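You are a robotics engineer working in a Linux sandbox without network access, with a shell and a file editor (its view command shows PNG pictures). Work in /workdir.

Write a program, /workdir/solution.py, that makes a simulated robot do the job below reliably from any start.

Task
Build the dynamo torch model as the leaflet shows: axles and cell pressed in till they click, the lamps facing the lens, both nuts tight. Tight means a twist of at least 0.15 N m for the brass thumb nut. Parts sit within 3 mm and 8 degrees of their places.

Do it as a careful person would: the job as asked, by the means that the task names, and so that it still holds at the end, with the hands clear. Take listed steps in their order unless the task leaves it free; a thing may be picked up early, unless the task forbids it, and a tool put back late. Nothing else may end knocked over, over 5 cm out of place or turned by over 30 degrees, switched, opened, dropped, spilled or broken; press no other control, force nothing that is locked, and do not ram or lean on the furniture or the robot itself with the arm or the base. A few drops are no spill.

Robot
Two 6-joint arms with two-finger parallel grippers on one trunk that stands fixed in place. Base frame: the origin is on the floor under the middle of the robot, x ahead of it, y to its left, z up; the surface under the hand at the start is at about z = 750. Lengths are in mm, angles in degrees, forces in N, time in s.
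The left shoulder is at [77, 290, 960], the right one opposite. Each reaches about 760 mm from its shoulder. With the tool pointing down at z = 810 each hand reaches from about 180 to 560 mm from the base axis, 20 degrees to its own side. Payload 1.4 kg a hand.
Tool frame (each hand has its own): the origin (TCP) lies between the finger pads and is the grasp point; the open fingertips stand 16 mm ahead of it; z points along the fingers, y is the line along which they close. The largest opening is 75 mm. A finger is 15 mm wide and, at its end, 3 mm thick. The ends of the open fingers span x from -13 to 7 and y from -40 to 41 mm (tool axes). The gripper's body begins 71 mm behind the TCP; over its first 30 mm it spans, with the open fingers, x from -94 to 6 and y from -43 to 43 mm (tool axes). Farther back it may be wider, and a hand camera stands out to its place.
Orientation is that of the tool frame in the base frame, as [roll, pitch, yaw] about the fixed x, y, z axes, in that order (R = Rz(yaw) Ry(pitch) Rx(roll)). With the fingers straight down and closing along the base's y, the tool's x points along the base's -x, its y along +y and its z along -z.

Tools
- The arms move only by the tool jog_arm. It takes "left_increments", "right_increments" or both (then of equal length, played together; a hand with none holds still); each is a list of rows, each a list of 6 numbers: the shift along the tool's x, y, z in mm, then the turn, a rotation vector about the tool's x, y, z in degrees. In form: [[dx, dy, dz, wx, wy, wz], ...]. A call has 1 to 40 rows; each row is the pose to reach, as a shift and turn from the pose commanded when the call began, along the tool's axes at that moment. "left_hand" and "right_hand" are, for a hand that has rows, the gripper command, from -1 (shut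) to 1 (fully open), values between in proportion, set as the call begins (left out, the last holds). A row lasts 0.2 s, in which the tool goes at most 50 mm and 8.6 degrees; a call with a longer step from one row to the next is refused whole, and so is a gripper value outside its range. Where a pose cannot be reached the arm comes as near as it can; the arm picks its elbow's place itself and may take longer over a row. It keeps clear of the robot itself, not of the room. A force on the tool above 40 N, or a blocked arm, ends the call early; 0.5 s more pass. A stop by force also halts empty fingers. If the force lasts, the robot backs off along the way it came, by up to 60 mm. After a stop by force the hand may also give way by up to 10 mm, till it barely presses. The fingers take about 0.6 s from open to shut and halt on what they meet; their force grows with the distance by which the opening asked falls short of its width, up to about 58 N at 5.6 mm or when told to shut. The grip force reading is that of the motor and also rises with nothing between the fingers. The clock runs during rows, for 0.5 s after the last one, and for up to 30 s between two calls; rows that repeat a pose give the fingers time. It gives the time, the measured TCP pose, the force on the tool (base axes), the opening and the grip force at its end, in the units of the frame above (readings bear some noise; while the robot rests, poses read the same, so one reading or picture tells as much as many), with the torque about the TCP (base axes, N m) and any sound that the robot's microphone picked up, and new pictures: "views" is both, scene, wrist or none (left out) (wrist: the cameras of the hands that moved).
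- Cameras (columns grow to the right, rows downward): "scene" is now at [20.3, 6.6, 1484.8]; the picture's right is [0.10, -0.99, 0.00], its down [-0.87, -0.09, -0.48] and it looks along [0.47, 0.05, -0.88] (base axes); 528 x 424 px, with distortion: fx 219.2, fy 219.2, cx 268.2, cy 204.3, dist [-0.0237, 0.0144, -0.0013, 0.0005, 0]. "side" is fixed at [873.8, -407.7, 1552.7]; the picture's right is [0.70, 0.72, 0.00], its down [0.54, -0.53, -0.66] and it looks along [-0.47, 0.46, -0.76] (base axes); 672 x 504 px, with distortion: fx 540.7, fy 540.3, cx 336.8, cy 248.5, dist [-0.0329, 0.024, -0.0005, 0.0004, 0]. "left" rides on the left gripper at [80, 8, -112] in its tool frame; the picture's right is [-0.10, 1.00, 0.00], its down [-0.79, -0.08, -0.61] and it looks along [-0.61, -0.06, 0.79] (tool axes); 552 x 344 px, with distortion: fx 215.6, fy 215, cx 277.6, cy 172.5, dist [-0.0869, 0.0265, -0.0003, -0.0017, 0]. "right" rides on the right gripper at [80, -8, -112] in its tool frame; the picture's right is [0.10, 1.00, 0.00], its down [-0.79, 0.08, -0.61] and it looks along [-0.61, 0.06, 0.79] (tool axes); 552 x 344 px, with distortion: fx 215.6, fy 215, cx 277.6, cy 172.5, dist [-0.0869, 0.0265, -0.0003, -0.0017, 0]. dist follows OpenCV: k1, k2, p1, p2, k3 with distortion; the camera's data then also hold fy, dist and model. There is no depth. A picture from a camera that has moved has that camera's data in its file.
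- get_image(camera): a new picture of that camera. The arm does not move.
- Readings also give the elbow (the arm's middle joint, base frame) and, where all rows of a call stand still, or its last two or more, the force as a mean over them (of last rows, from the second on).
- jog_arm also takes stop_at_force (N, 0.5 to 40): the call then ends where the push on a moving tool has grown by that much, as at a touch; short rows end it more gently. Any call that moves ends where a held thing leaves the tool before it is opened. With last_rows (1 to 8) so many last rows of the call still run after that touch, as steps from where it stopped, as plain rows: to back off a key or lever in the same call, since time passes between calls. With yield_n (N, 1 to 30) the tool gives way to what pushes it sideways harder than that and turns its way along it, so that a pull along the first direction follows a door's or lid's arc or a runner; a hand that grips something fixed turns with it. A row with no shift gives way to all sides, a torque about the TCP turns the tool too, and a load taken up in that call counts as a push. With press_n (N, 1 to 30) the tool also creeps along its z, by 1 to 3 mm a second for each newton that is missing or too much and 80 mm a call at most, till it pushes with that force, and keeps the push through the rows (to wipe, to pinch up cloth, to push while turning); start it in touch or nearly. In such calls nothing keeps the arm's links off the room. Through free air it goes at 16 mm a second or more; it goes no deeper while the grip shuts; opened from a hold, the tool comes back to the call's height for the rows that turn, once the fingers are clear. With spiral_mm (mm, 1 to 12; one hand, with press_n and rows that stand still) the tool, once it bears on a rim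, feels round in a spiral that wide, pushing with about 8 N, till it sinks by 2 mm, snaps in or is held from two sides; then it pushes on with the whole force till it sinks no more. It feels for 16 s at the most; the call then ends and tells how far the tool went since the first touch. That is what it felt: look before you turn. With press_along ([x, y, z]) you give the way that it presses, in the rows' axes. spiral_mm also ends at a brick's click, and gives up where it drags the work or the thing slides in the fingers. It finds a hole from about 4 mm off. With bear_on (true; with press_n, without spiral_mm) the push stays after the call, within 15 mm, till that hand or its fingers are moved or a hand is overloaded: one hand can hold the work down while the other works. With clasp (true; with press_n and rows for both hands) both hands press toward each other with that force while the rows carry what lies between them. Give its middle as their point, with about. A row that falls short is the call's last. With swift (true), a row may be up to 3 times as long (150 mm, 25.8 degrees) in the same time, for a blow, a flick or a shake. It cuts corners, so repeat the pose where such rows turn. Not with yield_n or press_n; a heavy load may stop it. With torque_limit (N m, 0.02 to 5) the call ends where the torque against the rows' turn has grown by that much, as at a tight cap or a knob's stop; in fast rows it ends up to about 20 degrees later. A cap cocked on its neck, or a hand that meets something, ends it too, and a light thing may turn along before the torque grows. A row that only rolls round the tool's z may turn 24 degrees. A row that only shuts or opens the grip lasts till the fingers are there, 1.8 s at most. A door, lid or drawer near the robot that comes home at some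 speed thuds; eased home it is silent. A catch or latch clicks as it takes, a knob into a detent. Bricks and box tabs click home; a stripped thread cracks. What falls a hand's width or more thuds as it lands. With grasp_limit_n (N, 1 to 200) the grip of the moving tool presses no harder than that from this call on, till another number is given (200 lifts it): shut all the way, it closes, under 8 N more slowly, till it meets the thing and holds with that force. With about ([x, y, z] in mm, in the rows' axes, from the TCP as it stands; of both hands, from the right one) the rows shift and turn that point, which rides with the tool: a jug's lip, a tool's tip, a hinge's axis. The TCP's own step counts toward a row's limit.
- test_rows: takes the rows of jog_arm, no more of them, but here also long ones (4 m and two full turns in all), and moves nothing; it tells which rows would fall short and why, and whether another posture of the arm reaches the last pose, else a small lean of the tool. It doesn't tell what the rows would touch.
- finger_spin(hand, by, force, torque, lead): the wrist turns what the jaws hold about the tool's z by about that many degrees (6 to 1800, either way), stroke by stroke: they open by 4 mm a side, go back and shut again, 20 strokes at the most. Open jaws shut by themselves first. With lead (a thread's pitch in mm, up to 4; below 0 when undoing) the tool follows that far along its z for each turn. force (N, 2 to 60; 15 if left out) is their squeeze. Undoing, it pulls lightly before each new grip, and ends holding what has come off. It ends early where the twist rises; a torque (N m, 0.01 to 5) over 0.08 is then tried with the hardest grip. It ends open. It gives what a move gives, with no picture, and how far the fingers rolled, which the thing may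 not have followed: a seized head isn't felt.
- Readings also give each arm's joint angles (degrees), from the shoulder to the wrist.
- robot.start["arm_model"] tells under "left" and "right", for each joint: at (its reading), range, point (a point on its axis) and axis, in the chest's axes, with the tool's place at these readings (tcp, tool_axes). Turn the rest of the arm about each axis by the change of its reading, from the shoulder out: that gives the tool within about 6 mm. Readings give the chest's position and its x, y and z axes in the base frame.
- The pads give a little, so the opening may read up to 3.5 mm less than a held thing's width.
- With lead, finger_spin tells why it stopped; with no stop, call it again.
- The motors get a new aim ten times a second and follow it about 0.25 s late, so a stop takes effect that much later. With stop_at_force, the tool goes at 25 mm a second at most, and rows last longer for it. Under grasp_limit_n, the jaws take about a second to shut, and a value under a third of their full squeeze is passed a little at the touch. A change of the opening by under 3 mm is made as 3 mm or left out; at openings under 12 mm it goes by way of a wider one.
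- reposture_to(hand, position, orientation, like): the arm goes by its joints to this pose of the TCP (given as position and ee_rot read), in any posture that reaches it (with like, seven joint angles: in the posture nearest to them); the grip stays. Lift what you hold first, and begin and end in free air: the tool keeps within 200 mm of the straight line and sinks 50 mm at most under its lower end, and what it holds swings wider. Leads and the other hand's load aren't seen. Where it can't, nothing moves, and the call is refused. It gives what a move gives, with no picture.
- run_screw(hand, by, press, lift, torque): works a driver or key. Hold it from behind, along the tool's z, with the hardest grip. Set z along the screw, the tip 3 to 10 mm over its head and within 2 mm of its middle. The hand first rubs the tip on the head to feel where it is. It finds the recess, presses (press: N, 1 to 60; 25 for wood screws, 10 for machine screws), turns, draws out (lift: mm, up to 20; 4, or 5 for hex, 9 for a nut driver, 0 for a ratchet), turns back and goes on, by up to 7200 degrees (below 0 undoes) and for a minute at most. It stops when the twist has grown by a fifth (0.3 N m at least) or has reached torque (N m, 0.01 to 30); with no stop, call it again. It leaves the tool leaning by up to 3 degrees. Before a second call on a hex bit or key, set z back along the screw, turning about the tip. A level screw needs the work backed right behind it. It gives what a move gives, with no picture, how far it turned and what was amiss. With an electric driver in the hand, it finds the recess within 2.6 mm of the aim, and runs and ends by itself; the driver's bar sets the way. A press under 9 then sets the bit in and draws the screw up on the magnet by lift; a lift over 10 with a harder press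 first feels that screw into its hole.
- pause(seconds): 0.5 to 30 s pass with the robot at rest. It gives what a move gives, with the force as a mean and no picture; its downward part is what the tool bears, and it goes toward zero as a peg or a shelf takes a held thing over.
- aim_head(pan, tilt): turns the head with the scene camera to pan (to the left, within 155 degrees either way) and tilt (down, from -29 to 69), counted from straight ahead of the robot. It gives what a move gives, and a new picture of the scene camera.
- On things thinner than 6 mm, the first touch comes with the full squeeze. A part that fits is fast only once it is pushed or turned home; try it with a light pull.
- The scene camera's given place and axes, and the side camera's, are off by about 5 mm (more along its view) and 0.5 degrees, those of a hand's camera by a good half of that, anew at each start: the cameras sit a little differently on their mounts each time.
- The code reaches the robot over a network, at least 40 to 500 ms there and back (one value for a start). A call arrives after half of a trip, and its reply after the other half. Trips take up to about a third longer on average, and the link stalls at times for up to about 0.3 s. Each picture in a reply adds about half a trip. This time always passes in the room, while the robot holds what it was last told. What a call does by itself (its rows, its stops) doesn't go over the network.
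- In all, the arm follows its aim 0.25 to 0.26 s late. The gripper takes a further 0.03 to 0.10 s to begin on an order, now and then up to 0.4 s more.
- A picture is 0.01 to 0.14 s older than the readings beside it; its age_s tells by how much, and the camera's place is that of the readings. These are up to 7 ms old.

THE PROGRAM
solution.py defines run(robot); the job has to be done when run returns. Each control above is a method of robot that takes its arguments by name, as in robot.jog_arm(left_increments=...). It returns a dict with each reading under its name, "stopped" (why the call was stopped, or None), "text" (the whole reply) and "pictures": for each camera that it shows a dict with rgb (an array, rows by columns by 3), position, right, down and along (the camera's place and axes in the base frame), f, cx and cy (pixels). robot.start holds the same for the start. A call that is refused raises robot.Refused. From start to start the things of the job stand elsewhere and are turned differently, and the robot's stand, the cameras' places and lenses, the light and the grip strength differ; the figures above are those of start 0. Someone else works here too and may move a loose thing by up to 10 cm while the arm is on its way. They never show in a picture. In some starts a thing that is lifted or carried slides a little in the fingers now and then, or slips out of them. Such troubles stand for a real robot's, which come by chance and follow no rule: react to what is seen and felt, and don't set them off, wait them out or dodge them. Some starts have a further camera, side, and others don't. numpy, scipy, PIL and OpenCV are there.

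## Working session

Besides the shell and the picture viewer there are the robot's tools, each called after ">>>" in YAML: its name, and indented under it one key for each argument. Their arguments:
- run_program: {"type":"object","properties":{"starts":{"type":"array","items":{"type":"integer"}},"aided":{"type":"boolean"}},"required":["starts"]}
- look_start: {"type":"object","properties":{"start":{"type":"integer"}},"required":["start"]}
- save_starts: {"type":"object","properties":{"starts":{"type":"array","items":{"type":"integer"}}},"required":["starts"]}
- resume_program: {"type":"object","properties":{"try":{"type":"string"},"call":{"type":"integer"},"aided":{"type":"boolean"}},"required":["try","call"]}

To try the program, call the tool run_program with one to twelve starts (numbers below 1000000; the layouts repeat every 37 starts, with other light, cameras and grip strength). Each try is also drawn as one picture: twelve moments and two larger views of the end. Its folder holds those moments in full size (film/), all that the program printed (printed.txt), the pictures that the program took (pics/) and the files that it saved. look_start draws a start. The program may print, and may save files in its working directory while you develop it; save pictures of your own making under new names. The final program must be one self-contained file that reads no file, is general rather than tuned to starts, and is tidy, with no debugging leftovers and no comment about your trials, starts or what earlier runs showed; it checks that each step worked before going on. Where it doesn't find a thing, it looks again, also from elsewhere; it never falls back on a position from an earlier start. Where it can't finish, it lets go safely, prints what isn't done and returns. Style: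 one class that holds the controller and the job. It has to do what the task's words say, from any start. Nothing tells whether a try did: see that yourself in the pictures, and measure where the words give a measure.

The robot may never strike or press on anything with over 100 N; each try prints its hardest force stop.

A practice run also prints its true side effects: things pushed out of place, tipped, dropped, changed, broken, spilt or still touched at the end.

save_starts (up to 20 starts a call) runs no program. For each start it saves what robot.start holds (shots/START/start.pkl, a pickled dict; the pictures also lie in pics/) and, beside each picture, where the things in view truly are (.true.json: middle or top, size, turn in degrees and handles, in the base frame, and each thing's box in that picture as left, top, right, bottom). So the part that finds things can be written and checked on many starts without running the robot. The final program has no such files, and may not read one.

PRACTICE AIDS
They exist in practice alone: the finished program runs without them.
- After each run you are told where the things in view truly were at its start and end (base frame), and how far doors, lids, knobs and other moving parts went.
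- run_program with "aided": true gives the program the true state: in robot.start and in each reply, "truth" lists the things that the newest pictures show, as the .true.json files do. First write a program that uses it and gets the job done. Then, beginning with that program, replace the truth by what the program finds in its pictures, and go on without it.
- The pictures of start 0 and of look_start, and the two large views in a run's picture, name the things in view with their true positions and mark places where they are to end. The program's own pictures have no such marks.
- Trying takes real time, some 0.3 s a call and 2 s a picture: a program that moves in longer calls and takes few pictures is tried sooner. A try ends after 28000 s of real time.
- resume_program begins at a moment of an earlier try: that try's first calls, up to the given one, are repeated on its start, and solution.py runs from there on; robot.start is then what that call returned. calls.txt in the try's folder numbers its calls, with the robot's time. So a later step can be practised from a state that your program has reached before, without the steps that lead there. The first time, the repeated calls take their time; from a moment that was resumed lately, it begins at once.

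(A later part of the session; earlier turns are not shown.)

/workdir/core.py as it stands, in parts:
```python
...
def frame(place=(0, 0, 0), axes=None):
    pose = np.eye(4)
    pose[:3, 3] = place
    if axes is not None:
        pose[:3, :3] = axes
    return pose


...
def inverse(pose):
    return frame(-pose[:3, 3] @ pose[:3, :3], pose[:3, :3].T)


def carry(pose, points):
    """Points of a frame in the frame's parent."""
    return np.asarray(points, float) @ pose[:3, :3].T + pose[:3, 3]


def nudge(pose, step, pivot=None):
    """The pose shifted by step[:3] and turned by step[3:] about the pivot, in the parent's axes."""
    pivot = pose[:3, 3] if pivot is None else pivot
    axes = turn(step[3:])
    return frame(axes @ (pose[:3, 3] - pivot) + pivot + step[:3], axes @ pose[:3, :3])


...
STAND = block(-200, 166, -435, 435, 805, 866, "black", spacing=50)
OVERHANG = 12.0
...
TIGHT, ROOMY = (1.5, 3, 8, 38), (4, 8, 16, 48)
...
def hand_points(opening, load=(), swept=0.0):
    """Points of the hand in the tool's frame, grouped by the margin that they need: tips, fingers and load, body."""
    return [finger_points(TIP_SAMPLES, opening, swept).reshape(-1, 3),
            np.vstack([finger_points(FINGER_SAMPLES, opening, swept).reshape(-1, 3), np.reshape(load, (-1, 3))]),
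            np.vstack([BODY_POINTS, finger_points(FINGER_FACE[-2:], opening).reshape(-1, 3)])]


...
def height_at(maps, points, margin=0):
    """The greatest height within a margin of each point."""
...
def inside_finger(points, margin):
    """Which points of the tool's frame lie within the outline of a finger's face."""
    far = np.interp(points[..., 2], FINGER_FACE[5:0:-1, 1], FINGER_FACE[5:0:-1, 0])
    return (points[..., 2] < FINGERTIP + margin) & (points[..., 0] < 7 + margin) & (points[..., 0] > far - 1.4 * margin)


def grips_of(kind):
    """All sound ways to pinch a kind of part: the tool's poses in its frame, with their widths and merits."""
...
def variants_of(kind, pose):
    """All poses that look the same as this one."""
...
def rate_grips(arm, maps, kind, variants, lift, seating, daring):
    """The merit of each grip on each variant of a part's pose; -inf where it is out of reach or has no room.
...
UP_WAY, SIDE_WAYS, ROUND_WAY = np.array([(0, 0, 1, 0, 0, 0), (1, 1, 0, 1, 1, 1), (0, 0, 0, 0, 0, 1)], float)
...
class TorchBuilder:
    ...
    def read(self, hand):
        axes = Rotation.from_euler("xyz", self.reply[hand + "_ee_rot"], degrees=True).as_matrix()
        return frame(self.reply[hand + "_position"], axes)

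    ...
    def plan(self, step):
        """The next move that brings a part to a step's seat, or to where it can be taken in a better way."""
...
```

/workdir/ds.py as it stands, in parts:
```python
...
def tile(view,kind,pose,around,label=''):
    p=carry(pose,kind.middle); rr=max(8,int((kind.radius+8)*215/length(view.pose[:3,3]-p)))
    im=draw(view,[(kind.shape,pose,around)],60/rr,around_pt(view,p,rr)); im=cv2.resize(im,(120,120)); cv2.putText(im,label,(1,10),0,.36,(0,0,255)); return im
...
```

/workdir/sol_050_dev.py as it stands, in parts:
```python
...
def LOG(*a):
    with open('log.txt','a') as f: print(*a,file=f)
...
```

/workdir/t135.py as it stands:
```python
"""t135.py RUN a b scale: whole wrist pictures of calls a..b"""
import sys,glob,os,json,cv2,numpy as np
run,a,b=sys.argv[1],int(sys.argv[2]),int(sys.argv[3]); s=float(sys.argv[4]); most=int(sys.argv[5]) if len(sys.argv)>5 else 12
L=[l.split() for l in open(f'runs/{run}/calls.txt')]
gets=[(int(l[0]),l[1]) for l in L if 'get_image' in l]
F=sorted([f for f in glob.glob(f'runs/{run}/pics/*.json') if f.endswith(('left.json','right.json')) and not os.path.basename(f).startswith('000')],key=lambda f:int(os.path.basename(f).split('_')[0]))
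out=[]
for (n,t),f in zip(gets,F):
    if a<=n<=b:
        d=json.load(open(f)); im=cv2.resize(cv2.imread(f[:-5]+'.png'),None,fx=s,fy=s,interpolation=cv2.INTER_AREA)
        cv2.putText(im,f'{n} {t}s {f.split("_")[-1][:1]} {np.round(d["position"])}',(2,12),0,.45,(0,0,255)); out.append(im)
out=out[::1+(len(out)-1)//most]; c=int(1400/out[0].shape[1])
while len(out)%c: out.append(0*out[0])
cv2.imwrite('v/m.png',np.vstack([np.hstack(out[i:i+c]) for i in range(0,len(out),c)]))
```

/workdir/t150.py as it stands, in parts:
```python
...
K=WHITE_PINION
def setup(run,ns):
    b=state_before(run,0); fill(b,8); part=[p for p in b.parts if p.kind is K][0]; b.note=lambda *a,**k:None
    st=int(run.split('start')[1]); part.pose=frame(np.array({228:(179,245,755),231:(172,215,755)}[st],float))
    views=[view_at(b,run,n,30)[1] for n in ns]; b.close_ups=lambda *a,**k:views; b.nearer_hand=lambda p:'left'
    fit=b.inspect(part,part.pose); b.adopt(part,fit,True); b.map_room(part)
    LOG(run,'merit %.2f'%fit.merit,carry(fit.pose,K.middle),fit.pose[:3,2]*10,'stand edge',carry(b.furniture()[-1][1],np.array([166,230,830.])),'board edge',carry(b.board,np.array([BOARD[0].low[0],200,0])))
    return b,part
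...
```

```bash
cd /workdir && grep -n "OVERHANG\|^COLUMNS\|^BOARD \|^BOARD=\|^TABLE\|^CLUTTER" -A1 src/*.py | cut -c1-200; cat > t151.py <<'EOF'
exec(open('/workdir/t150.py').read().split("if __name__=='__main__':\n  for")[0])
for run,ns,s in (('062_start228',(590,592,594),597),('062_start231',(616,618,620),623)):
    b,part=setup(run,ns); G=grips_of(K); V=variants_of(K,part.pose); T=(V[:,None]@G.poses).reshape(-1,4,4); gm=np.tile(G.merits,len(V))
    ok=(T[:,2,2]<-0.2)&(np.abs(T[:,2,1])<0.03)&(T[:,0,0]<0)&(T[:,0,2]<0.1); T,gm=T[ok],gm[ok]; seen=set()
    for t,m in zip(T,gm):
        key=tuple(t[:3,3].round(1))
        if key in seen: continue
        seen.add(key); txt=''
        for g,mg in zip(hand_points(32.4,swept=10),TIGHT):
            p=carry(t,g); h=height_at(b.maps,p,mg); be=(h>STAND.high[2]-8)&(p[:,2]<STAND.low[2]-15); h[be]=height_at(b.maps,p[be]+OVERHANG*X,mg)
            i=(p[:,2]-h).argmin(); txt+=' | %.1f at %s h %.0f'%(p[i,2]-h[i]-mg,p[i].round(),h[i])
        if carry(t,16*Z)[2]>753 and t[2,2]<-0.6: LOG('pitch %.0f gm %.2f tip %s'%(np.degrees(np.arccos(-t[2,2])),m,carry(t,16*Z).round()),txt)
EOF
python t151.py
```

```text
src/d_models.py:5:TABLE_TOP, BOARD_TOP = 750.0, 760.0
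src/d_models.py-6-METAL = (np.nan, np.nan, np.nan)
--
src/d_models.py:47:BOARD = [block(-163, 177, -378, 378, -10, 0, "board", spacing=6),
src/d_models.py-48-         *(disc(8.6, 0, 16, "board", 5.6, at) for at in CUPS),
--
src/d_models.py:53:CLUTTER = [block(70, 300, -680, -433, -10, 16, "board"),
src/d_models.py-54-           disc(88, -10, 10, "red", at=(0, -540)), disc(55, -10, 40, "red", at=(0, -540)),
--
src/d_models.py:56:TABLE = block(-205, 235, -445, 460, -30, -10, "table", spacing=6)
src/d_models.py-57-BLANKET = block(-230, 235, -430, 460, 0, 52, "table", spacing=50)
--
src/d_models.py:59:OVERHANG = 12.0
src/d_models.py:60:COLUMNS = [disc(radius, 866, 1500, "black", at=(x, y)) for radius, x, y in ((78, 60, -300), (95, 0, 0), (78, 60, 300))]
src/d_models.py-61-
--
src/f_space.py:99:            heights[beneath] = height_at(maps, points[beneath] + OVERHANG * X, margin)
src/f_space.py-100-            least[batch] = np.minimum(least[batch], (points[..., 2] - heights).min(1) - lift)
062_start228 merit 1.10 [177.9 245.9 759.9] [-5.   0.9  8.6] stand edge [164.4 226.5 825.4] board edge [189.6 239.7 760. ]
pitch 1 gm 0.73 tip [179. 246. 759.]  | -2.9 at [188. 261. 759.] h 760 | -71.0 at [167. 221. 794.] h 862 | -634.6 at [ 84. 242. 873.] h 1500
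pitch 1 gm 1.06 tip [179. 246. 757.]  | -4.9 at [188. 261. 757.] h 760 | -73.0 at [167. 221. 792.] h 862 | -636.6 at [ 84. 242. 871.] h 1500
pitch 1 gm 1.50 tip [179. 246. 755.]  | -6.9 at [188. 261. 755.] h 760 | -75.0 at [167. 221. 790.] h 862 | -638.6 at [ 84. 242. 869.] h 1500
pitch 1 gm 0.56 tip [177. 246. 761.]  | 5.0 at [190. 260. 766.] h 760 | -68.2 at [166. 232. 797.] h 862 | -631.7 at [ 81. 243. 876.] h 1500
pitch 1 gm 0.89 tip [177. 246. 759.]  | 3.0 at [190. 260. 764.] h 760 | -70.2 at [166. 232. 795.] h 862 | -633.7 at [ 81. 243. 874.] h 1500
pitch 1 gm 1.33 tip [177. 246. 757.]  | 0.5 at [190. 260. 762.] h 760 | -72.7 at [166. 232. 792.] h 862 | -636.2 at [ 81. 243. 872.] h 1500
pitch 1 gm 1.73 tip [177. 246. 753.]  | -3.0 at [190. 260. 758.] h 760 | -66.5 at [166. 232. 799.] h 862 | -639.7 at [ 81. 243. 868.] h 1500
pitch 7 gm 0.73 tip [179. 246. 759.]  | -3.7 at [188. 261. 758.] h 760 | 7.4 at [247. 189. 805.] h 795 | -626.2 at [123. 235. 882.] h 1500
pitch 7 gm 1.06 tip [179. 246. 757.]  | -5.7 at [188. 261. 756.] h 760 | 5.4 at [246. 189. 803.] h 795 | -628.2 at [123. 235. 880.] h 1500
pitch 7 gm 1.50 tip [179. 246. 755.]  | -7.7 at [188. 261. 754.] h 760 | 3.5 at [246. 189. 801.] h 795 | -630.2 at [123. 235. 878.] h 1500
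pitch 7 gm 0.56 tip [176. 246. 761.]  | 3.5 at [191. 260. 765.] h 760 | 10.3 at [243. 189. 808.] h 795 | -623.4 at [120. 236. 885.] h 1500
pitch 7 gm 0.89 tip [176. 246. 759.]  | 1.5 at [190. 260. 763.] h 760 | 8.3 at [243. 189. 806.] h 795 | -625.4 at [120. 236. 883.] h 1500
pitch 7 gm 1.33 tip [176. 246. 757.]  | -1.0 at [190. 260. 761.] h 760 | 5.8 at [243. 189. 803.] h 795 | -627.9 at [119. 236. 880.] h 1500
pitch 7 gm 1.83 tip [175. 246. 753.]  | -4.5 at [190. 260. 757.] h 760 | 2.3 at [243. 189. 800.] h 795 | -631.3 at [119. 236. 877.] h 1500
pitch 14 gm 0.52 tip [180. 246. 758.]  | -4.5 at [188. 261. 757.] h 760 | -2.9 at [252. 188. 795.] h 795 | -620.3 at [143. 252. 888.] h 1500
pitch 14 gm 0.96 tip [179. 246. 757.]  | -6.4 at [188. 261. 755.] h 760 | -4.9 at [252. 188. 793.] h 795 | -622.2 at [142. 252. 886.] h 1500
pitch 14 gm 1.40 tip [179. 246. 755.]  | -8.4 at [188. 264. 753.] h 760 | -6.8 at [251. 188. 791.] h 795 | -624.2 at [142. 252. 884.] h 1500
pitch 14 gm 0.56 tip [176. 246. 761.]  | 2.0 at [191. 260. 763.] h 760 | -0.0 at [249. 188. 798.] h 795 | -617.4 at [136. 233. 891.] h 1500
pitch 14 gm 0.99 tip [176. 246. 759.]  | 0.0 at [190. 260. 762.] h 760 | -2.0 at [248. 188. 796.] h 795 | -619.4 at [136. 233. 889.] h 1500
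pitch 14 gm 1.43 tip [175. 246. 757.]  | -2.4 at [190. 260. 759.] h 760 | -4.4 at [248. 189. 793.] h 795 | -621.8 at [135. 233. 886.] h 1500
pitch 14 gm 1.73 tip [174. 247. 754.]  | -5.8 at [189. 260. 756.] h 760 | -7.8 at [247. 189. 790.] h 795 | -625.2 at [134. 233. 883.] h 1500
pitch 22 gm 0.42 tip [180. 246. 758.]  | -5.3 at [188. 261. 756.] h 760 | -16.5 at [282. 182. 783.] h 797 | -607.7 at [135. 233. 900.] h 1500
pitch 22 gm 0.86 tip [179. 246. 757.]  | -7.1 at [188. 264. 754.] h 760 | -18.3 at [282. 182. 782.] h 797 | -609.5 at [134. 233. 898.] h 1500
pitch 22 gm 1.40 tip [178. 246. 755.]  | -6.2 at [188. 233. 755.] h 760 | -20.2 at [281. 183. 780.] h 797 | -611.4 at [133. 234. 897.] h 1500
pitch 22 gm 0.56 tip [176. 246. 761.]  | 0.5 at [191. 260. 762.] h 760 | -13.5 at [279. 183. 786.] h 797 | -604.7 at [131. 234. 903.] h 1500
pitch 22 gm 0.99 tip [175. 246. 760.]  | -1.4 at [190. 260. 760.] h 760 | -15.4 at [278. 183. 785.] h 797 | -606.6 at [130. 234. 901.] h 1500
pitch 22 gm 1.53 tip [174. 247. 757.]  | -3.7 at [189. 260. 758.] h 760 | -17.7 at [277. 183. 782.] h 797 | -608.9 at [129. 234. 899.] h 1500
pitch 22 gm 1.63 tip [173. 247. 754.]  | -7.0 at [188. 261. 755.] h 760 | -20.9 at [276. 183. 779.] h 797 | -612.1 at [128. 234. 896.] h 1500
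pitch 29 gm 0.76 tip [179. 246. 757.]  | -5.9 at [189. 233. 756.] h 760 | -33.1 at [284. 182. 767.] h 797 | -19.8 at [294. 180. 785.] h 797
pitch 29 gm 1.30 tip [178. 246. 755.]  | -7.6 at [188. 233. 754.] h 760 | -34.9 at [283. 182. 765.] h 797 | -21.6 at [293. 180. 783.] h 797
pitch 29 gm 0.56 tip [176. 246. 761.]  | -1.1 at [191. 260. 760.] h 760 | -28.3 at [281. 183. 772.] h 797 | -15.0 at [291. 181. 790.] h 797
pitch 29 gm 1.09 tip [175. 246. 760.]  | -2.8 at [190. 260. 759.] h 760 | -30.1 at [280. 183. 770.] h 797 | -16.8 at [290. 181. 788.] h 797
pitch 29 gm 1.53 tip [174. 247. 758.]  | -5.0 at [189. 260. 757.] h 760 | -32.2 at [279. 183. 768.] h 797 | -604.3 at [154. 270. 904.] h 1500
pitch 29 gm 1.53 tip [172. 247. 754.]  | -6.1 at [189. 233. 755.] h 760 | -35.3 at [277. 183. 765.] h 797 | -607.3 at [153. 271. 901.] h 1500
pitch 37 gm 0.76 tip [179. 246. 757.]  | -7.4 at [188. 233. 754.] h 760 | -48.1 at [284. 182. 752.] h 797 | -36.3 at [297. 180. 769.] h 797
pitch 37 gm 1.40 tip [178. 246. 755.]  | -9.0 at [192. 260. 753.] h 760 | -49.7 at [283. 182. 750.] h 797 | -37.9 at [295. 180. 767.] h 797
pitch 37 gm 1.53 tip [176. 246. 753.]  | -11.0 at [191. 260. 751.] h 760 | -51.7 at [281. 182. 748.] h 797 | -39.9 at [294. 180. 765.] h 797
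pitch 37 gm 0.56 tip [176. 246. 762.]  | -2.6 at [190. 260. 759.] h 760 | -43.3 at [281. 183. 757.] h 797 | -31.5 at [294. 180. 773.] h 797
pitch 37 gm 1.19 tip [175. 246. 760.]  | -4.2 at [189. 260. 757.] h 760 | -44.9 at [280. 183. 755.] h 797 | -33.1 at [293. 181. 772.] h 797
pitch 37 gm 1.53 tip [173. 247. 758.]  | -6.2 at [188. 261. 755.] h 760 | -46.9 at [279. 183. 753.] h 797 | -35.1 at [291. 181. 770.] h 797
pitch 37 gm 1.53 tip [171. 247. 755.]  | -8.0 at [188. 233. 754.] h 760 | -49.7 at [277. 183. 750.] h 797 | -37.9 at [289. 181. 767.] h 797
pitch 44 gm 0.66 tip [179. 246. 757.]  | -8.8 at [188. 233. 753.] h 760 | -63.0 at [282. 182. 737.] h 797 | -53.0 at [297. 180. 752.] h 797
pitch 44 gm 1.30 tip [177. 246. 755.]  | -10.2 at [191. 260. 751.] h 760 | -64.4 at [281. 183. 735.] h 797 | -54.4 at [296. 180. 750.] h 797
pitch 44 gm 1.43 tip [176. 246. 754.]  | -12.0 at [190. 260. 749.] h 760 | -66.2 at [279. 183. 734.] h 797 | -56.2 at [294. 180. 749.] h 797
pitch 44 gm 0.56 tip [176. 246. 762.]  | -4.0 at [190. 260. 758.] h 760 | -58.2 at [280. 183. 742.] h 797 | -48.2 at [294. 180. 757.] h 797
pitch 44 gm 1.30 tip [174. 247. 760.]  | -5.4 at [188. 260. 756.] h 760 | -59.6 at [278. 183. 740.] h 797 | -49.6 at [293. 180. 755.] h 797
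pitch 44 gm 1.43 tip [173. 247. 758.]  | -7.1 at [189. 233. 754.] h 760 | -61.4 at [277. 183. 738.] h 797 | -51.4 at [291. 181. 754.] h 797
pitch 44 gm 1.43 tip [170. 247. 756.]  | -9.6 at [191. 260. 752.] h 760 | -63.9 at [274. 184. 736.] h 797 | -53.9 at [289. 181. 751.] h 797
pitch 52 gm 0.66 tip [179. 246. 757.]  | -12.7 at [207. 224. 749.] h 760 | -77.5 at [279. 183. 722.] h 797 | -69.6 at [295. 180. 735.] h 797
pitch 52 gm 1.30 tip [177. 246. 756.]  | -13.9 at [205. 225. 748.] h 760 | -78.8 at [277. 183. 721.] h 797 | -70.8 at [294. 180. 734.] h 797
pitch 52 gm 1.43 tip [175. 246. 754.]  | -15.4 at [203. 225. 746.] h 760 | -80.3 at [275. 184. 720.] h 797 | -72.3 at [292. 181. 733.] h 797
pitch 52 gm 0.56 tip [176. 246. 762.]  | -7.8 at [204. 225. 754.] h 760 | -72.7 at [276. 183. 727.] h 797 | -64.7 at [292. 181. 740.] h 797
pitch 52 gm 1.30 tip [174. 247. 760.]  | -9.1 at [203. 225. 752.] h 760 | -73.9 at [274. 184. 726.] h 797 | -66.0 at [291. 181. 739.] h 797
pitch 52 gm 1.43 tip [172. 247. 759.]  | -10.6 at [201. 225. 751.] h 760 | -75.5 at [273. 184. 724.] h 797 | -67.5 at [289. 181. 737.] h 797
pitch 52 gm 1.43 tip [170. 247. 757.]  | -12.8 at [198. 226. 749.] h 760 | -77.7 at [270. 185. 722.] h 797 | -69.7 at [286. 182. 735.] h 797
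062_start231 merit 1.02 [172.  215.8 762.4] [-5.5  0.6  8.3] stand edge [157.9 236.4 827.3] board edge [182.2 248.9 760. ]
pitch 4 gm 0.73 tip [174. 216. 761.]  | -0.1 at [181. 231. 761.] h 760 | -72.0 at [161. 190. 796.] h 865 | -636.9 at [ 73. 207. 871.] h 1500
pitch 4 gm 1.06 tip [174. 216. 759.]  | -2.1 at [181. 231. 759.] h 760 | -64.3 at [161. 187. 804.] h 865 | -638.9 at [ 73. 207. 869.] h 1500
pitch 4 gm 1.50 tip [174. 216. 757.]  | -4.1 at [181. 231. 757.] h 760 | -66.3 at [161. 187. 802.] h 865 | -640.9 at [ 73. 206. 867.] h 1500
pitch 4 gm 1.83 tip [174. 216. 755.]  | -6.6 at [182. 231. 755.] h 760 | -68.8 at [161. 187. 800.] h 865 | -643.4 at [ 73. 206. 865.] h 1500
pitch 4 gm 0.56 tip [171. 216. 764.]  | 7.9 at [183. 231. 769.] h 760 | -69.3 at [160. 201. 799.] h 865 | -634.3 at [ 70. 207. 874.] h 1500
pitch 4 gm 0.89 tip [171. 216. 762.]  | 5.9 at [183. 231. 767.] h 760 | -71.3 at [160. 201. 797.] h 865 | -636.2 at [ 70. 207. 872.] h 1500
pitch 4 gm 1.33 tip [171. 216. 759.]  | 3.4 at [183. 231. 765.] h 760 | -73.8 at [160. 201. 794.] h 865 | -638.7 at [ 70. 207. 869.] h 1500
pitch 4 gm 1.73 tip [171. 216. 756.]  | -0.1 at [183. 231. 761.] h 760 | -77.3 at [160. 201. 791.] h 865 | -642.2 at [ 70. 207. 866.] h 1500
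pitch 4 gm 0.73 tip [174. 216. 761.]  | -0.9 at [181. 231. 761.] h 760 | 21.8 at [205. 196. 785.] h 760 | -626.6 at [114. 222. 881.] h 1500
pitch 4 gm 1.06 tip [174. 216. 759.]  | -2.9 at [181. 231. 759.] h 760 | 19.8 at [205. 196. 783.] h 760 | -628.6 at [114. 222. 879.] h 1500
pitch 4 gm 1.50 tip [173. 216. 757.]  | -4.9 at [181. 231. 757.] h 760 | 17.8 at [205. 196. 781.] h 760 | -630.6 at [114. 222. 877.] h 1500
pitch 4 gm 1.83 tip [173. 216. 755.]  | -7.4 at [181. 231. 754.] h 760 | 15.3 at [205. 196. 778.] h 760 | -633.1 at [114. 222. 875.] h 1500
pitch 4 gm 0.56 tip [170. 216. 764.]  | 6.4 at [183. 231. 768.] h 760 | 24.5 at [202. 196. 787.] h 760 | -623.9 at [111. 222. 884.] h 1500
pitch 4 gm 0.89 tip [170. 216. 762.]  | 4.4 at [183. 231. 766.] h 760 | 22.5 at [202. 196. 785.] h 760 | -625.9 at [111. 223. 882.] h 1500
pitch 4 gm 1.33 tip [170. 216. 759.]  | 2.0 at [183. 231. 763.] h 760 | 20.0 at [202. 196. 783.] h 760 | -628.4 at [111. 223. 880.] h 1500
pitch 4 gm 1.83 tip [170. 216. 756.]  | -1.5 at [183. 231. 760.] h 760 | 16.5 at [201. 196. 779.] h 760 | -631.9 at [110. 223. 876.] h 1500
pitch 11 gm 0.52 tip [174. 216. 761.]  | -1.7 at [181. 231. 760.] h 760 | 17.2 at [208. 196. 780.] h 760 | -619.8 at [133. 240. 888.] h 1500
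pitch 11 gm 0.96 tip [173. 216. 759.]  | -3.6 at [181. 231. 758.] h 760 | 15.2 at [208. 196. 778.] h 760 | -621.8 at [132. 240. 886.] h 1500
pitch 11 gm 1.40 tip [173. 216. 757.]  | -5.6 at [181. 231. 756.] h 760 | 13.3 at [207. 196. 776.] h 760 | -623.7 at [132. 240. 884.] h 1500
pitch 11 gm 1.73 tip [172. 216. 755.]  | -4.1 at [182. 198. 757.] h 760 | 10.8 at [207. 196. 774.] h 760 | -626.2 at [131. 240. 882.] h 1500
pitch 11 gm 0.56 tip [170. 216. 764.]  | 4.9 at [181. 204. 766.] h 760 | 19.9 at [205. 196. 783.] h 760 | -617.1 at [129. 241. 891.] h 1500
pitch 11 gm 0.99 tip [170. 216. 762.]  | 3.0 at [183. 231. 764.] h 760 | 18.0 at [204. 196. 781.] h 760 | -619.1 at [129. 241. 889.] h 1500
pitch 11 gm 1.43 tip [169. 216. 759.]  | 0.5 at [183. 231. 762.] h 760 | 15.5 at [204. 196. 779.] h 760 | -621.5 at [128. 241. 886.] h 1500
pitch 11 gm 1.73 tip [169. 216. 756.]  | -2.9 at [182. 231. 759.] h 760 | 12.1 at [203. 196. 775.] h 760 | -624.9 at [127. 241. 883.] h 1500
pitch 19 gm 0.42 tip [174. 216. 761.]  | -2.5 at [181. 231. 759.] h 760 | 10.7 at [282. 187. 792.] h 778 | -607.4 at [127. 241. 901.] h 1500
pitch 19 gm 0.86 tip [173. 216. 759.]  | -4.4 at [181. 231. 757.] h 760 | 8.8 at [282. 188. 790.] h 778 | -609.3 at [124. 221. 899.] h 1500
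pitch 19 gm 1.40 tip [173. 216. 757.]  | -3.1 at [183. 198. 758.] h 760 | 6.9 at [281. 188. 788.] h 778 | -611.2 at [124. 221. 897.] h 1500
pitch 19 gm 1.63 tip [172. 216. 755.]  | -5.5 at [182. 198. 756.] h 760 | 4.5 at [280. 188. 786.] h 778 | -613.6 at [123. 221. 894.] h 1500
pitch 19 gm 0.56 tip [170. 216. 764.]  | 3.4 at [181. 204. 765.] h 760 | 13.4 at [279. 188. 794.] h 778 | -604.7 at [121. 221. 903.] h 1500
pitch 19 gm 1.53 tip [169. 216. 760.]  | -0.8 at [182. 231. 761.] h 760 | 9.2 at [277. 188. 790.] h 778 | -608.9 at [120. 222. 899.] h 1500
pitch 19 gm 1.63 tip [168. 216. 756.]  | -4.1 at [181. 231. 757.] h 760 | 5.9 at [276. 188. 787.] h 778 | -612.2 at [118. 222. 896.] h 1500
pitch 26 gm 0.76 tip [173. 216. 759.]  | -5.0 at [181. 234. 756.] h 760 | -5.9 at [285. 187. 775.] h 778 | -10.1 at [291. 158. 794.] h 796
pitch 26 gm 1.30 tip [172. 216. 757.]  | -4.6 at [182. 198. 757.] h 760 | -7.7 at [284. 187. 773.] h 778 | -11.9 at [290. 158. 792.] h 796
pitch 26 gm 1.53 tip [171. 216. 755.]  | -6.8 at [181. 198. 755.] h 760 | -10.0 at [283. 187. 771.] h 778 | -14.2 at [289. 159. 790.] h 796
pitch 26 gm 0.56 tip [170. 216. 764.]  | 1.9 at [181. 204. 763.] h 760 | -1.3 at [282. 188. 780.] h 778 | -5.5 at [288. 159. 799.] h 796
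pitch 26 gm 1.09 tip [169. 216. 762.]  | 0.1 at [183. 231. 762.] h 760 | -3.1 at [281. 188. 778.] h 778 | -601.2 at [141. 239. 907.] h 1500
pitch 26 gm 1.53 tip [168. 216. 760.]  | -2.1 at [182. 231. 759.] h 760 | -5.3 at [280. 188. 776.] h 778 | -603.4 at [140. 239. 905.] h 1500
pitch 26 gm 1.53 tip [167. 216. 757.]  | -5.3 at [181. 234. 756.] h 760 | -8.4 at [278. 188. 773.] h 778 | -606.5 at [138. 240. 901.] h 1500
pitch 34 gm 0.76 tip [173. 216. 759.]  | -4.3 at [183. 198. 757.] h 760 | -20.9 at [286. 187. 760.] h 778 | -25.1 at [297. 186. 778.] h 795
pitch 34 gm 1.40 tip [172. 216. 758.]  | -5.9 at [182. 198. 756.] h 760 | -22.5 at [285. 187. 758.] h 778 | -26.7 at [296. 186. 776.] h 795
pitch 34 gm 1.53 tip [171. 216. 755.]  | -8.0 at [181. 199. 753.] h 760 | -24.6 at [283. 187. 756.] h 778 | -30.2 at [292. 158. 774.] h 796
pitch 34 gm 0.56 tip [170. 216. 764.]  | 0.4 at [181. 204. 762.] h 760 | -16.2 at [283. 187. 765.] h 778 | -21.8 at [291. 158. 782.] h 796
pitch 34 gm 1.19 tip [169. 216. 762.]  | -1.3 at [182. 231. 760.] h 760 | -17.9 at [282. 188. 763.] h 778 | -23.4 at [290. 158. 781.] h 796
pitch 34 gm 1.53 tip [167. 216. 760.]  | -3.4 at [181. 231. 758.] h 760 | -19.9 at [280. 188. 761.] h 778 | -25.5 at [289. 159. 778.] h 796
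pitch 34 gm 1.53 tip [166. 217. 757.]  | -4.9 at [182. 198. 757.] h 760 | -22.9 at [278. 188. 758.] h 778 | -28.4 at [287. 159. 776.] h 796
pitch 41 gm 0.66 tip [173. 216. 759.]  | -5.7 at [183. 198. 756.] h 760 | -35.8 at [285. 187. 745.] h 778 | -41.7 at [299. 186. 761.] h 795
pitch 41 gm 1.30 tip [172. 216. 758.]  | -7.2 at [181. 198. 754.] h 760 | -37.3 at [283. 187. 744.] h 778 | -43.2 at [297. 186. 759.] h 795
pitch 41 gm 1.43 tip [170. 216. 756.]  | -9.1 at [183. 231. 752.] h 760 | -39.2 at [282. 188. 742.] h 778 | -45.1 at [296. 186. 758.] h 795
pitch 41 gm 1.43 tip [168. 216. 753.]  | -11.7 at [181. 231. 750.] h 760 | -41.8 at [279. 188. 739.] h 778 | -49.1 at [290. 158. 755.] h 796
pitch 41 gm 0.56 tip [170. 216. 764.]  | -1.1 at [183. 231. 760.] h 760 | -31.2 at [282. 188. 750.] h 778 | -38.4 at [292. 158. 766.] h 796
pitch 41 gm 1.30 tip [169. 216. 762.]  | -2.6 at [182. 231. 759.] h 760 | -32.7 at [280. 188. 748.] h 778 | -39.9 at [291. 158. 764.] h 796
pitch 41 gm 1.43 tip [167. 216. 761.]  | -4.0 at [184. 198. 757.] h 760 | -34.5 at [279. 188. 746.] h 778 | -41.8 at [289. 159. 762.] h 796
pitch 41 gm 1.43 tip [165. 217. 758.]  | -6.6 at [181. 198. 755.] h 760 | -37.2 at [276. 188. 744.] h 778 | -44.4 at [287. 159. 760.] h 796
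pitch 49 gm 0.66 tip [173. 216. 759.]  | -8.6 at [203. 196. 753.] h 760 | -50.5 at [282. 188. 730.] h 778 | -58.3 at [298. 186. 744.] h 795
pitch 49 gm 1.30 tip [171. 216. 758.]  | -9.9 at [202. 196. 752.] h 760 | -51.8 at [280. 188. 729.] h 778 | -59.6 at [296. 186. 743.] h 795
pitch 49 gm 1.43 tip [169. 216. 756.]  | -11.5 at [200. 196. 750.] h 760 | -53.5 at [278. 188. 728.] h 778 | -62.7 at [291. 158. 741.] h 796
pitch 49 gm 1.43 tip [167. 216. 754.]  | -13.8 at [197. 197. 748.] h 760 | -55.8 at [276. 188. 725.] h 778 | -65.0 at [289. 159. 739.] h 796
pitch 49 gm 0.56 tip [170. 216. 764.]  | -3.9 at [200. 196. 758.] h 760 | -45.9 at [279. 188. 735.] h 778 | -55.1 at [291. 158. 749.] h 796
pitch 49 gm 1.30 tip [168. 216. 763.]  | -5.2 at [198. 197. 756.] h 760 | -47.2 at [277. 188. 734.] h 778 | -56.4 at [290. 158. 748.] h 796
pitch 49 gm 1.43 tip [166. 216. 761.]  | -6.8 at [197. 197. 755.] h 760 | -48.8 at [275. 188. 732.] h 778 | -58.0 at [288. 159. 746.] h 796
pitch 49 gm 1.43 tip [164. 217. 759.]  | -9.1 at [194. 197. 752.] h 760 | -51.1 at [273. 188. 730.] h 778 | -60.3 at [285. 159. 744.] h 796
```

```bash
cd /workdir && cat > t152.py <<'EOF'
exec(open('/workdir/t150.py').read().split("if __name__=='__main__':\n  for")[0])
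def overlap(true,t):
    p=carry(inverse(t)@true,np.linspace(0,14,29)[:,None]*Z); return [inside_finger(p,m).sum()/2 for m in (0,-1.5,-3)],round(float(np.degrees(np.arcsin(abs(t[:3,1]@true[:3,2])))))
for run,ns,s in (('062_start228',(590,592,594),597),('062_start228',(581,583,585),597),('062_start231',(616,618,620),623),('062_start231',(607,609,611),623)):
    b,part=setup(run,ns); G=grips_of(K); mid=carry(part.pose,K.middle); top=mid+7*part.pose[:3,2]*np.sign(part.pose[2,2])
    opts={'old':frame(mid-K.middle),'top':frame(top-14*Z)}
    for a in (0,-8,8,-16,16,-24,24,-32,32): opts['z%d'%a]=nudge(part.pose,a*ROUND_WAY,mid)
    for name,pose in opts.items():
        V=variants_of(K,pose)
        for sb in (0,1,2,3,4,6):
            m=rate_grips(b.arms['left'],b.maps,K,V,50,False,0.6*sb)+G.merits
            if np.isfinite(m).any():
                i,j=np.unravel_index(m.argmax(),m.shape); t=V[i]@G.poses[j]
                LOG('  %-5s sb %d n %d m %.2f gm %.2f'%(name,sb,np.isfinite(m).sum(),m.max(),G.merits[j]),'tip',carry(t,16*Z),'z',10*t[:3,2],'x',10*t[:3,0],np.array(overlap(part.pose,t)[0]),overlap(part.pose,t)[1]); break
EOF
time python t152.py
```

```text
062_start228 merit 1.10 [177.9 245.9 759.9] [-5.   0.9  8.6] stand edge [164.4 226.5 825.4] board edge [189.6 239.7 760. ]
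062_start228 merit 0.89 [179.  245.4 761.4] [-5.2 -0.4  8.5] stand edge [164.4 226.5 825.4] board edge [189.6 239.7 760. ]
  old   sb 2 n 2 m 1.33 gm 0.56 tip [178.6 245.1 763.4] z [-4.3 -2.5 -8.7] x [-7.5 -4.3  5. ] [4.5 1.5 0. ] 13
  z0    sb 6 n 2 m 0.28 gm 0.56 tip [177.  245.2 763. ] z [-5.9 -0.5 -8.1] x [-8.1 -0.6  5.9] [7. 3. 0.] 0
  z8    sb 6 n 2 m 0.28 gm 0.56 tip [177.  244.9 763. ] z [-5.7 -1.3 -8.1] x [-7.9 -1.8  5.9] [7. 3. 0.] 4
  z16   sb 4 n 2 m 0.48 gm 0.56 tip [177.1 244.9 763. ] z [-5.   0.5 -8.6] x [-8.5 -1.8  4.9] [6.5 3.5 0. ] 8
  z24   sb 4 n 2 m 0.48 gm 0.56 tip [177.2 244.6 763. ] z [-5.  -0.2 -8.6] x [-8.2 -3.   4.9] [6.5 3.  0. ] 12
  z32   sb 4 n 2 m 0.29 gm 0.56 tip [177.5 244.7 762.9] z [-3.3  1.9 -9.2] x [-9.3 -2.5  2.8] [5.5 3.5 1. ] 16
062_start231 merit 1.02 [172.  215.8 762.4] [-5.5  0.6  8.3] stand edge [157.9 236.4 827.3] board edge [182.2 248.9 760. ]
  old   sb 0 n 2 m 2.03 gm 0.56 tip [171.7 215.6 764.2] z [-3.3 -1.9 -9.2] x [-8.  -4.6  3.8] [4.5 2.  0. ] 19
  top   sb 3 n 2 m 1.23 gm 0.56 tip [167.8 216.  763.1] z [-4.3 -2.5 -8.7] x [-7.5 -4.3  5. ] [9.5 6.5 3.5] 19
  z16   sb 0 n 2 m 1.62 gm 0.56 tip [170.2 215.7 763.8] z [-3.3  1.5 -9.3] x [-9.4 -0.   3.4] [6.  3.5 1. ] 9
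  z24   sb 0 n 2 m 1.62 gm 0.56 tip [170.2 215.4 763.8] z [-3.5  1.  -9.3] x [-9.3 -1.3  3.4] [6.  3.5 1. ] 13
  z32   sb 0 n 8 m 2.09 gm 0.99 tip [169.9 215.4 761.8] z [-2.4  0.9 -9.7] x [-9.4 -2.5  2.1] [9.  6.5 4.5] 18
062_start231 merit 1.14 [172.1 216.2 761.8] [-5.7  0.8  8.2] stand edge [157.9 236.4 827.3] board edge [182.2 248.9 760. ]
  old   sb 1 n 2 m 1.91 gm 0.56 tip [171.8 216.  763.7] z [-3.3 -1.9 -9.2] x [-8.  -4.6  3.8] [4.5 2.  0. ] 21
  top   sb 4 n 2 m 0.95 gm 0.56 tip [167.7 216.5 762.5] z [-4.3 -2.5 -8.7] x [-7.5 -4.3  5. ] [10.   7.   3.5] 21
  z16   sb 6 n 2 m 0.33 gm 0.42 tip [174.  216.3 760.5] z [-3.   1.6 -9.4] x [-9.5  0.3  3.1] [7. 3. 0.] 9
  z-24  sb 6 n 4 m 1.14 gm 1.09 tip [169.7 217.7 761.4] z [-3.6  2.2 -9.1] x [-7.7  4.8  4.2] [10.5  7.5  4.5] 14
  z24   sb 0 n 2 m 1.56 gm 0.56 tip [170.2 215.9 763.2] z [-3.2  1.2 -9.4] x [-9.4 -1.1  3.1] [6.  3.5 1. ] 14
  z32   sb 0 n 4 m 1.90 gm 0.56 tip [170.4 215.7 763.1] z [-2.1  1.1 -9.7] x [-9.6 -2.3  1.9] [6.  3.5 1.5] 18
real	0m12.401s
user	0m9.377s
sys	0m0.119s
```

```bash
cd /workdir && cat > t153.py <<'EOF'
exec(open('/workdir/t152.py').read().split("for run,ns,s in")[0])
for run,ns,s in (('062_start228',(590,592,594),597),('062_start228',(581,583,585),597),('062_start231',(616,618,620),623),('062_start231',(607,609,611),623)):
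    b,part=setup(run,ns); G=grips_of(K); mid=carry(part.pose,K.middle); piv=mid+3.5*part.pose[:3,2]*np.sign(part.pose[2,2]); arm=b.arms['left']
    for n in (10,40):
      t0=time.time(); rng=np.random.default_rng(n)
      V=np.concatenate([variants_of(K,nudge(part.pose,np.r_[0,0,0,rng.uniform(-16,16,3)],piv)) for _ in range(n)])
      for sb in (0,2,4):
        m=rate_grips(arm,b.maps,K,V,50,False,0.6*sb)+G.merits
        for w in (0,2):
          if np.isfinite(m).any():
            i,j=np.unravel_index((m+w*G.merits).argmax(),m.shape); t=V[i]@G.poses[j]; txt=''
            for g,mg in zip(hand_points(32.4,swept=10),TIGHT):
                p=carry(t,g); h=height_at(b.maps,p,mg); be=(h>STAND.high[2]-8)&(p[:,2]<STAND.low[2]-15); h[be]=height_at(b.maps,p[be]+OVERHANG*X,mg); txt+=' %.1f'%((p[:,2]-h).min()-mg)
            LOG('  %d sb %d w%d n %d m %.2f gm %.2f'%(n,sb,w,np.isfinite(m).sum(),m[i,j],G.merits[j]),'tip',carry(t,16*Z),'z',10*t[:3,2],'y',10*t[:3,1],np.array(overlap(part.pose,t)[0]),overlap(part.pose,t)[1],txt)
      LOG('   %.1fs'%(time.time()-t0))
EOF
time python t153.py
```

```text
062_start228 merit 1.10 [177.9 245.9 759.9] [-5.   0.9  8.6] stand edge [164.4 226.5 825.4] board edge [189.6 239.7 760. ]
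  10 sb 4 w0 n 6 m 1.10 gm 0.56 tip [176.1 246.2 761.6] z [-5.1 -1.4 -8.5] y [-2.7  9.6  0. ] [6. 3. 0.] 13  -1.5 3.1 15.9
  10 sb 4 w2 n 6 m 1.10 gm 0.56 tip [176.1 246.2 761.6] z [-5.1 -1.4 -8.5] y [-2.7  9.6  0. ] [6. 3. 0.] 13  -1.5 3.1 15.9
   0.9s
  40 sb 4 w0 n 4 m 1.03 gm 0.56 tip [175.9 246.2 761.5] z [-5.3 -0.8 -8.4] y [-1.5  9.9  0. ] [6.5 3.5 0. ] 9  -1.7 2.6 15.3
  40 sb 4 w2 n 4 m 1.03 gm 0.56 tip [175.9 246.2 761.5] z [-5.3 -0.8 -8.4] y [-1.5  9.9  0. ] [6.5 3.5 0. ] 9  -1.7 2.6 15.3
   3.3s
062_start228 merit 0.89 [179.  245.4 761.4] [-5.2 -0.4  8.5] stand edge [164.4 226.5 825.4] board edge [189.6 239.7 760. ]
  10 sb 4 w0 n 8 m 0.95 gm 0.56 tip [177.1 245.2 763.1] z [-4.8 -2.9 -8.3] y [-5.3  8.5  0. ] [6.5 3.  0. ] 14  -1.8 0.7 13.1
  10 sb 4 w2 n 8 m 0.95 gm 0.56 tip [177.1 245.2 763.1] z [-4.8 -2.9 -8.3] y [-5.3  8.5  0. ] [6.5 3.  0. ] 14  -1.8 0.7 13.1
   0.9s
  40 sb 0 w0 n 6 m 1.80 gm 0.56 tip [177.1 245.2 763. ] z [-5.1 -0.5 -8.6] y [-1.   9.9 -0. ] [6.5 3.  0. ] 1  0.1 6.0 19.9
  40 sb 0 w2 n 6 m 1.80 gm 0.56 tip [177.1 245.2 763. ] z [-5.1 -0.5 -8.6] y [-1.   9.9 -0. ] [6.5 3.  0. ] 1  0.1 6.0 19.9
  40 sb 2 w0 n 18 m 1.80 gm 0.56 tip [177.1 245.2 763. ] z [-5.1 -0.5 -8.6] y [-1.   9.9 -0. ] [6.5 3.  0. ] 1  0.1 6.0 19.9
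  40 sb 2 w2 n 18 m 1.80 gm 0.56 tip [177.1 245.2 763. ] z [-5.1 -0.5 -8.6] y [-1.   9.9 -0. ] [6.5 3.  0. ] 1  0.1 6.0 19.9
  40 sb 4 w0 n 50 m 1.83 gm 1.30 tip [176.1 245.  761.4] z [-5.1 -1.1 -8.5] y [-2.2  9.8 -0. ] [10.5  7.5  4. ] 4  -1.6 4.0 17.3
  40 sb 4 w2 n 50 m 1.83 gm 1.30 tip [176.1 245.  761.4] z [-5.1 -1.1 -8.5] y [-2.2  9.8 -0. ] [10.5  7.5  4. ] 4  -1.6 4.0 17.3
   3.6s
062_start231 merit 1.02 [172.  215.8 762.4] [-5.5  0.6  8.3] stand edge [157.9 236.4 827.3] board edge [182.2 248.9 760. ]
  10 sb 0 w0 n 20 m 2.02 gm 0.99 tip [170.2 216.7 761.9] z [-1.4  1.7 -9.7] y [-1.1  9.8  1.9] [8.5 6.5 4.5] 16  0.3 14.8 6.2
  10 sb 0 w2 n 20 m 2.02 gm 0.99 tip [170.2 216.7 761.9] z [-1.4  1.7 -9.7] y [-1.1  9.8  1.9] [8.5 6.5 4.5] 16  0.3 14.8 6.2
  10 sb 2 w0 n 32 m 2.02 gm 0.99 tip [170.2 216.7 761.9] z [-1.4  1.7 -9.7] y [-1.1  9.8  1.9] [8.5 6.5 4.5] 16  0.3 14.8 6.2
  10 sb 2 w2 n 32 m 2.02 gm 0.99 tip [170.2 216.7 761.9] z [-1.4  1.7 -9.7] y [-1.1  9.8  1.9] [8.5 6.5 4.5] 16  0.3 14.8 6.2
  10 sb 4 w0 n 54 m 2.02 gm 0.99 tip [170.2 216.7 761.9] z [-1.4  1.7 -9.7] y [-1.1  9.8  1.9] [8.5 6.5 4.5] 16  0.3 14.8 6.2
  10 sb 4 w2 n 54 m 1.62 gm 1.53 tip [169.8 217.1 759.4] z [-1.4  1.7 -9.7] y [-1.1  9.8  1.9] [12. 10.  8.] 16  -2.1 12.4 3.8
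   1.4s
  40 sb 0 w0 n 8 m 1.87 gm 0.56 tip [170.1 216.2 763.7] z [-3.1  0.7 -9.5] y [-1.4  9.8  1.2] [6.  3.5 1.5] 14  1.3 10.6 18.0
  40 sb 0 w2 n 8 m 1.87 gm 0.56 tip [170.1 216.2 763.7] z [-3.1  0.7 -9.5] y [-1.4  9.8  1.2] [6.  3.5 1.5] 14  1.3 10.6 18.0
  40 sb 2 w0 n 32 m 1.87 gm 0.56 tip [170.1 216.2 763.7] z [-3.1  0.7 -9.5] y [-1.4  9.8  1.2] [6.  3.5 1.5] 14  1.3 10.6 18.0
  40 sb 2 w2 n 32 m 1.85 gm 0.99 tip [169.5 216.4 761.8] z [-3.1  0.7 -9.5] y [-1.4  9.8  1.2] [9.5 7.  4.5] 14  -0.6 8.7 16.1
  40 sb 4 w0 n 54 m 2.15 gm 1.53 tip [168.3 215.3 759.7] z [-3.8 -1.5 -9.1] y [-3.7  9.3  0. ] [13.  11.5  9. ] 15  -1.8 0.5 20.0
  40 sb 4 w2 n 54 m 2.15 gm 1.53 tip [168.3 215.3 759.7] z [-3.8 -1.5 -9.1] y [-3.7  9.3  0. ] [13.  11.5  9. ] 15  -1.8 0.5 20.0
   3.8s
062_start231 merit 1.14 [172.1 216.2 761.8] [-5.7  0.8  8.2] stand edge [157.9 236.4 827.3] board edge [182.2 248.9 760. ]
  10 sb 0 w0 n 12 m 1.80 gm 0.56 tip [170.4 216.8 763.2] z [-1.6  1.6 -9.7] y [-1.4  9.7  1.9] [6.  3.5 1.5] 18  1.6 15.9 8.0
  10 sb 0 w2 n 12 m 1.80 gm 0.56 tip [170.4 216.8 763.2] z [-1.6  1.6 -9.7] y [-1.4  9.7  1.9] [6.  3.5 1.5] 18  1.6 15.9 8.0
  10 sb 2 w0 n 24 m 1.82 gm 0.99 tip [170.1 217.2 761.3] z [-1.6  1.6 -9.7] y [-1.4  9.7  1.9] [8.5 6.5 4.5] 18  -0.3 14.0 6.0
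  10 sb 2 w2 n 24 m 1.82 gm 0.99 tip [170.1 217.2 761.3] z [-1.6  1.6 -9.7] y [-1.4  9.7  1.9] [8.5 6.5 4.5] 18  -0.3 14.0 6.0
  10 sb 4 w0 n 32 m 1.82 gm 0.99 tip [170.1 217.2 761.3] z [-1.6  1.6 -9.7] y [-1.4  9.7  1.9] [8.5 6.5 4.5] 18  -0.3 14.0 6.0
  10 sb 4 w2 n 32 m 1.82 gm 0.99 tip [170.1 217.2 761.3] z [-1.6  1.6 -9.7] y [-1.4  9.7  1.9] [8.5 6.5 4.5] 18  -0.3 14.0 6.0
   0.9s
  40 sb 0 w0 n 4 m 1.61 gm 0.56 tip [170.2 216.8 763.1] z [-1.7  1.9 -9.7] y [-0.6  9.8  2. ] [6.  4.  1.5] 16  0.8 14.3 8.7
  40 sb 0 w2 n 4 m 1.61 gm 0.56 tip [170.2 216.8 763.1] z [-1.7  1.9 -9.7] y [-0.6  9.8  2. ] [6.  4.  1.5] 16  0.8 14.3 8.7
  40 sb 2 w0 n 18 m 1.73 gm 0.56 tip [170.  216.5 763.1] z [-3.1 -1.9 -9.3] y [-5.2  8.5  0. ] [6.  3.5 1. ] 22  -0.6 12.7 22.6
  40 sb 2 w2 n 18 m 1.34 gm 0.89 tip [169.8 217.2 761.1] z [-1.7  1.9 -9.7] y [-0.6  9.8  2. ] [9.  7.  4.5] 16  -1.1 12.3 6.8
  40 sb 4 w0 n 32 m 1.73 gm 0.56 tip [170.  216.5 763.1] z [-3.1 -1.9 -9.3] y [-5.2  8.5  0. ] [6.  3.5 1. ] 22  -0.6 12.7 22.6
  40 sb 4 w2 n 32 m 1.35 gm 0.99 tip [169.2 216.6 761.3] z [-3.9 -0.2 -9.2] y [-3.   9.5  1. ] [10.5  7.5  4.5] 19  -1.7 -0.0 14.3
   5.0s
real	0m22.284s
user	0m17.879s
sys	0m1.136s
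```

```bash
cd /workdir
g() { awk -v a=$2 -v b=$3 '$2>a && $2<b' runs/062_start$1/calls.txt | grep get_image | awk '{printf "%s(%d) ",$1,$2}'; echo; }; g 226 620 760; g 233 620 1080; g 230 587 1030; python t135.py 062_start226 $(awk '$2>655{print $1; exit}' runs/062_start226/calls.txt) $(awk '$2>745{print $1; exit}' runs/062_start226/calls.txt) 0.63 16
```

```text
399(620) 401(623) 403(626) 430(654) 432(657) 434(660) 436(663) 439(667) 451(679) 453(683) 455(688) 458(695) 470(708) 472(710) 474(712) 477(716) 485(726) 487(729) 489(731) 517(759) 
368(635) 371(640) 382(655) 384(658) 386(661) 396(673) 398(675) 400(677) 402(681) 404(683) 406(687) 408(689) 410(706) 412(708) 414(713) 416(731) 418(734) 420(738) 422(743) 424(746) 426(752) 427(754) 429(757) 431(760) 433(763) 435(765) 437(769) 439(772) 441(775) 443(779) 445(783) 447(787) 449(790) 451(795) 453(797) 455(802) 457(805) 459(810) 461(814) 463(820) 465(825) 467(830) 469(832) 471(835) 473(839) 475(843) 477(846) 479(850) 481(853) 483(856) 485(859) 487(864) 489(867) 491(870) 493(872) 496(903) 498(907) 500(912) 502(917) 504(920) 506(926) 508(931) 510(935) 512(942) 514(971) 516(974) 518(979) 520(984) 522(987) 524(992) 526(997) 528(1001) 530(1006) 534(1013) 536(1015) 538(1017) 540(1020) 542(1023) 544(1026) 546(1028) 548(1044) 550(1048) 552(1051) 555(1057) 562(1067) 564(1071) 566(1075) 
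356(592) 358(595) 360(599) 361(601) 363(604) 365(606) 367(609) 369(612) 371(614) 373(617) 376(629) 384(640) 386(642) 388(645) 451(740) 453(743) 455(746) 472(765) 474(767) 476(770) 496(791) 498(794) 500(797) 609(973) 623(988) 625(991) 627(995) 630(1000) 641(1016) 643(1019) 645(1022) 
```

View /workdir/v/m.png

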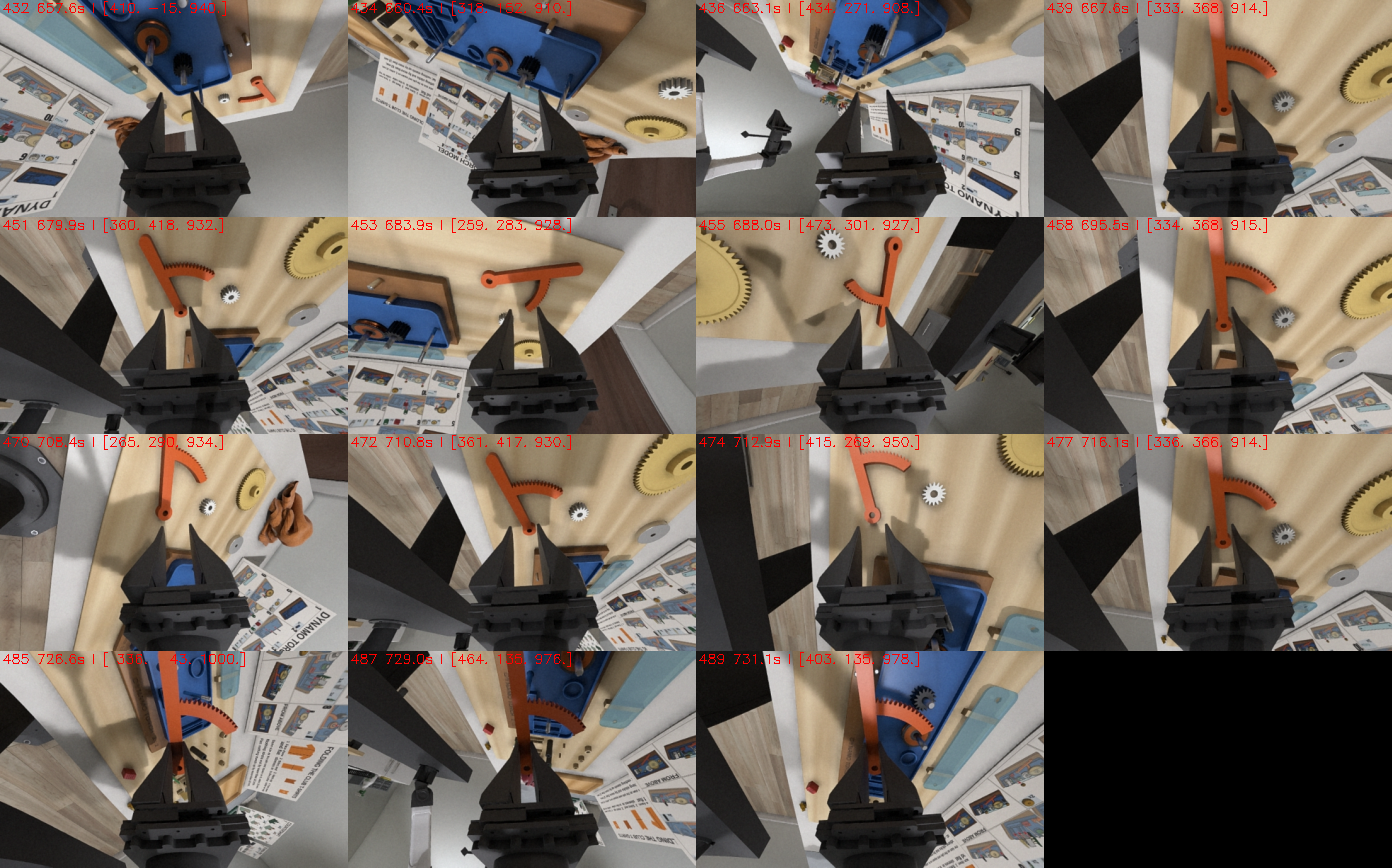

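```bash
cd /workdir && python t135.py 062_start233 380 402 0.5 10 && cp v/m.png v/m2.png && python t135.py 062_start233 540 566 0.5 10 && python -c "
import cv2,numpy as np
cv2.imwrite('v/m.png',np.vstack([cv2.imread('v/m2.png'),cv2.imread('v/m.png')]))"
```

```text
(no output)
```

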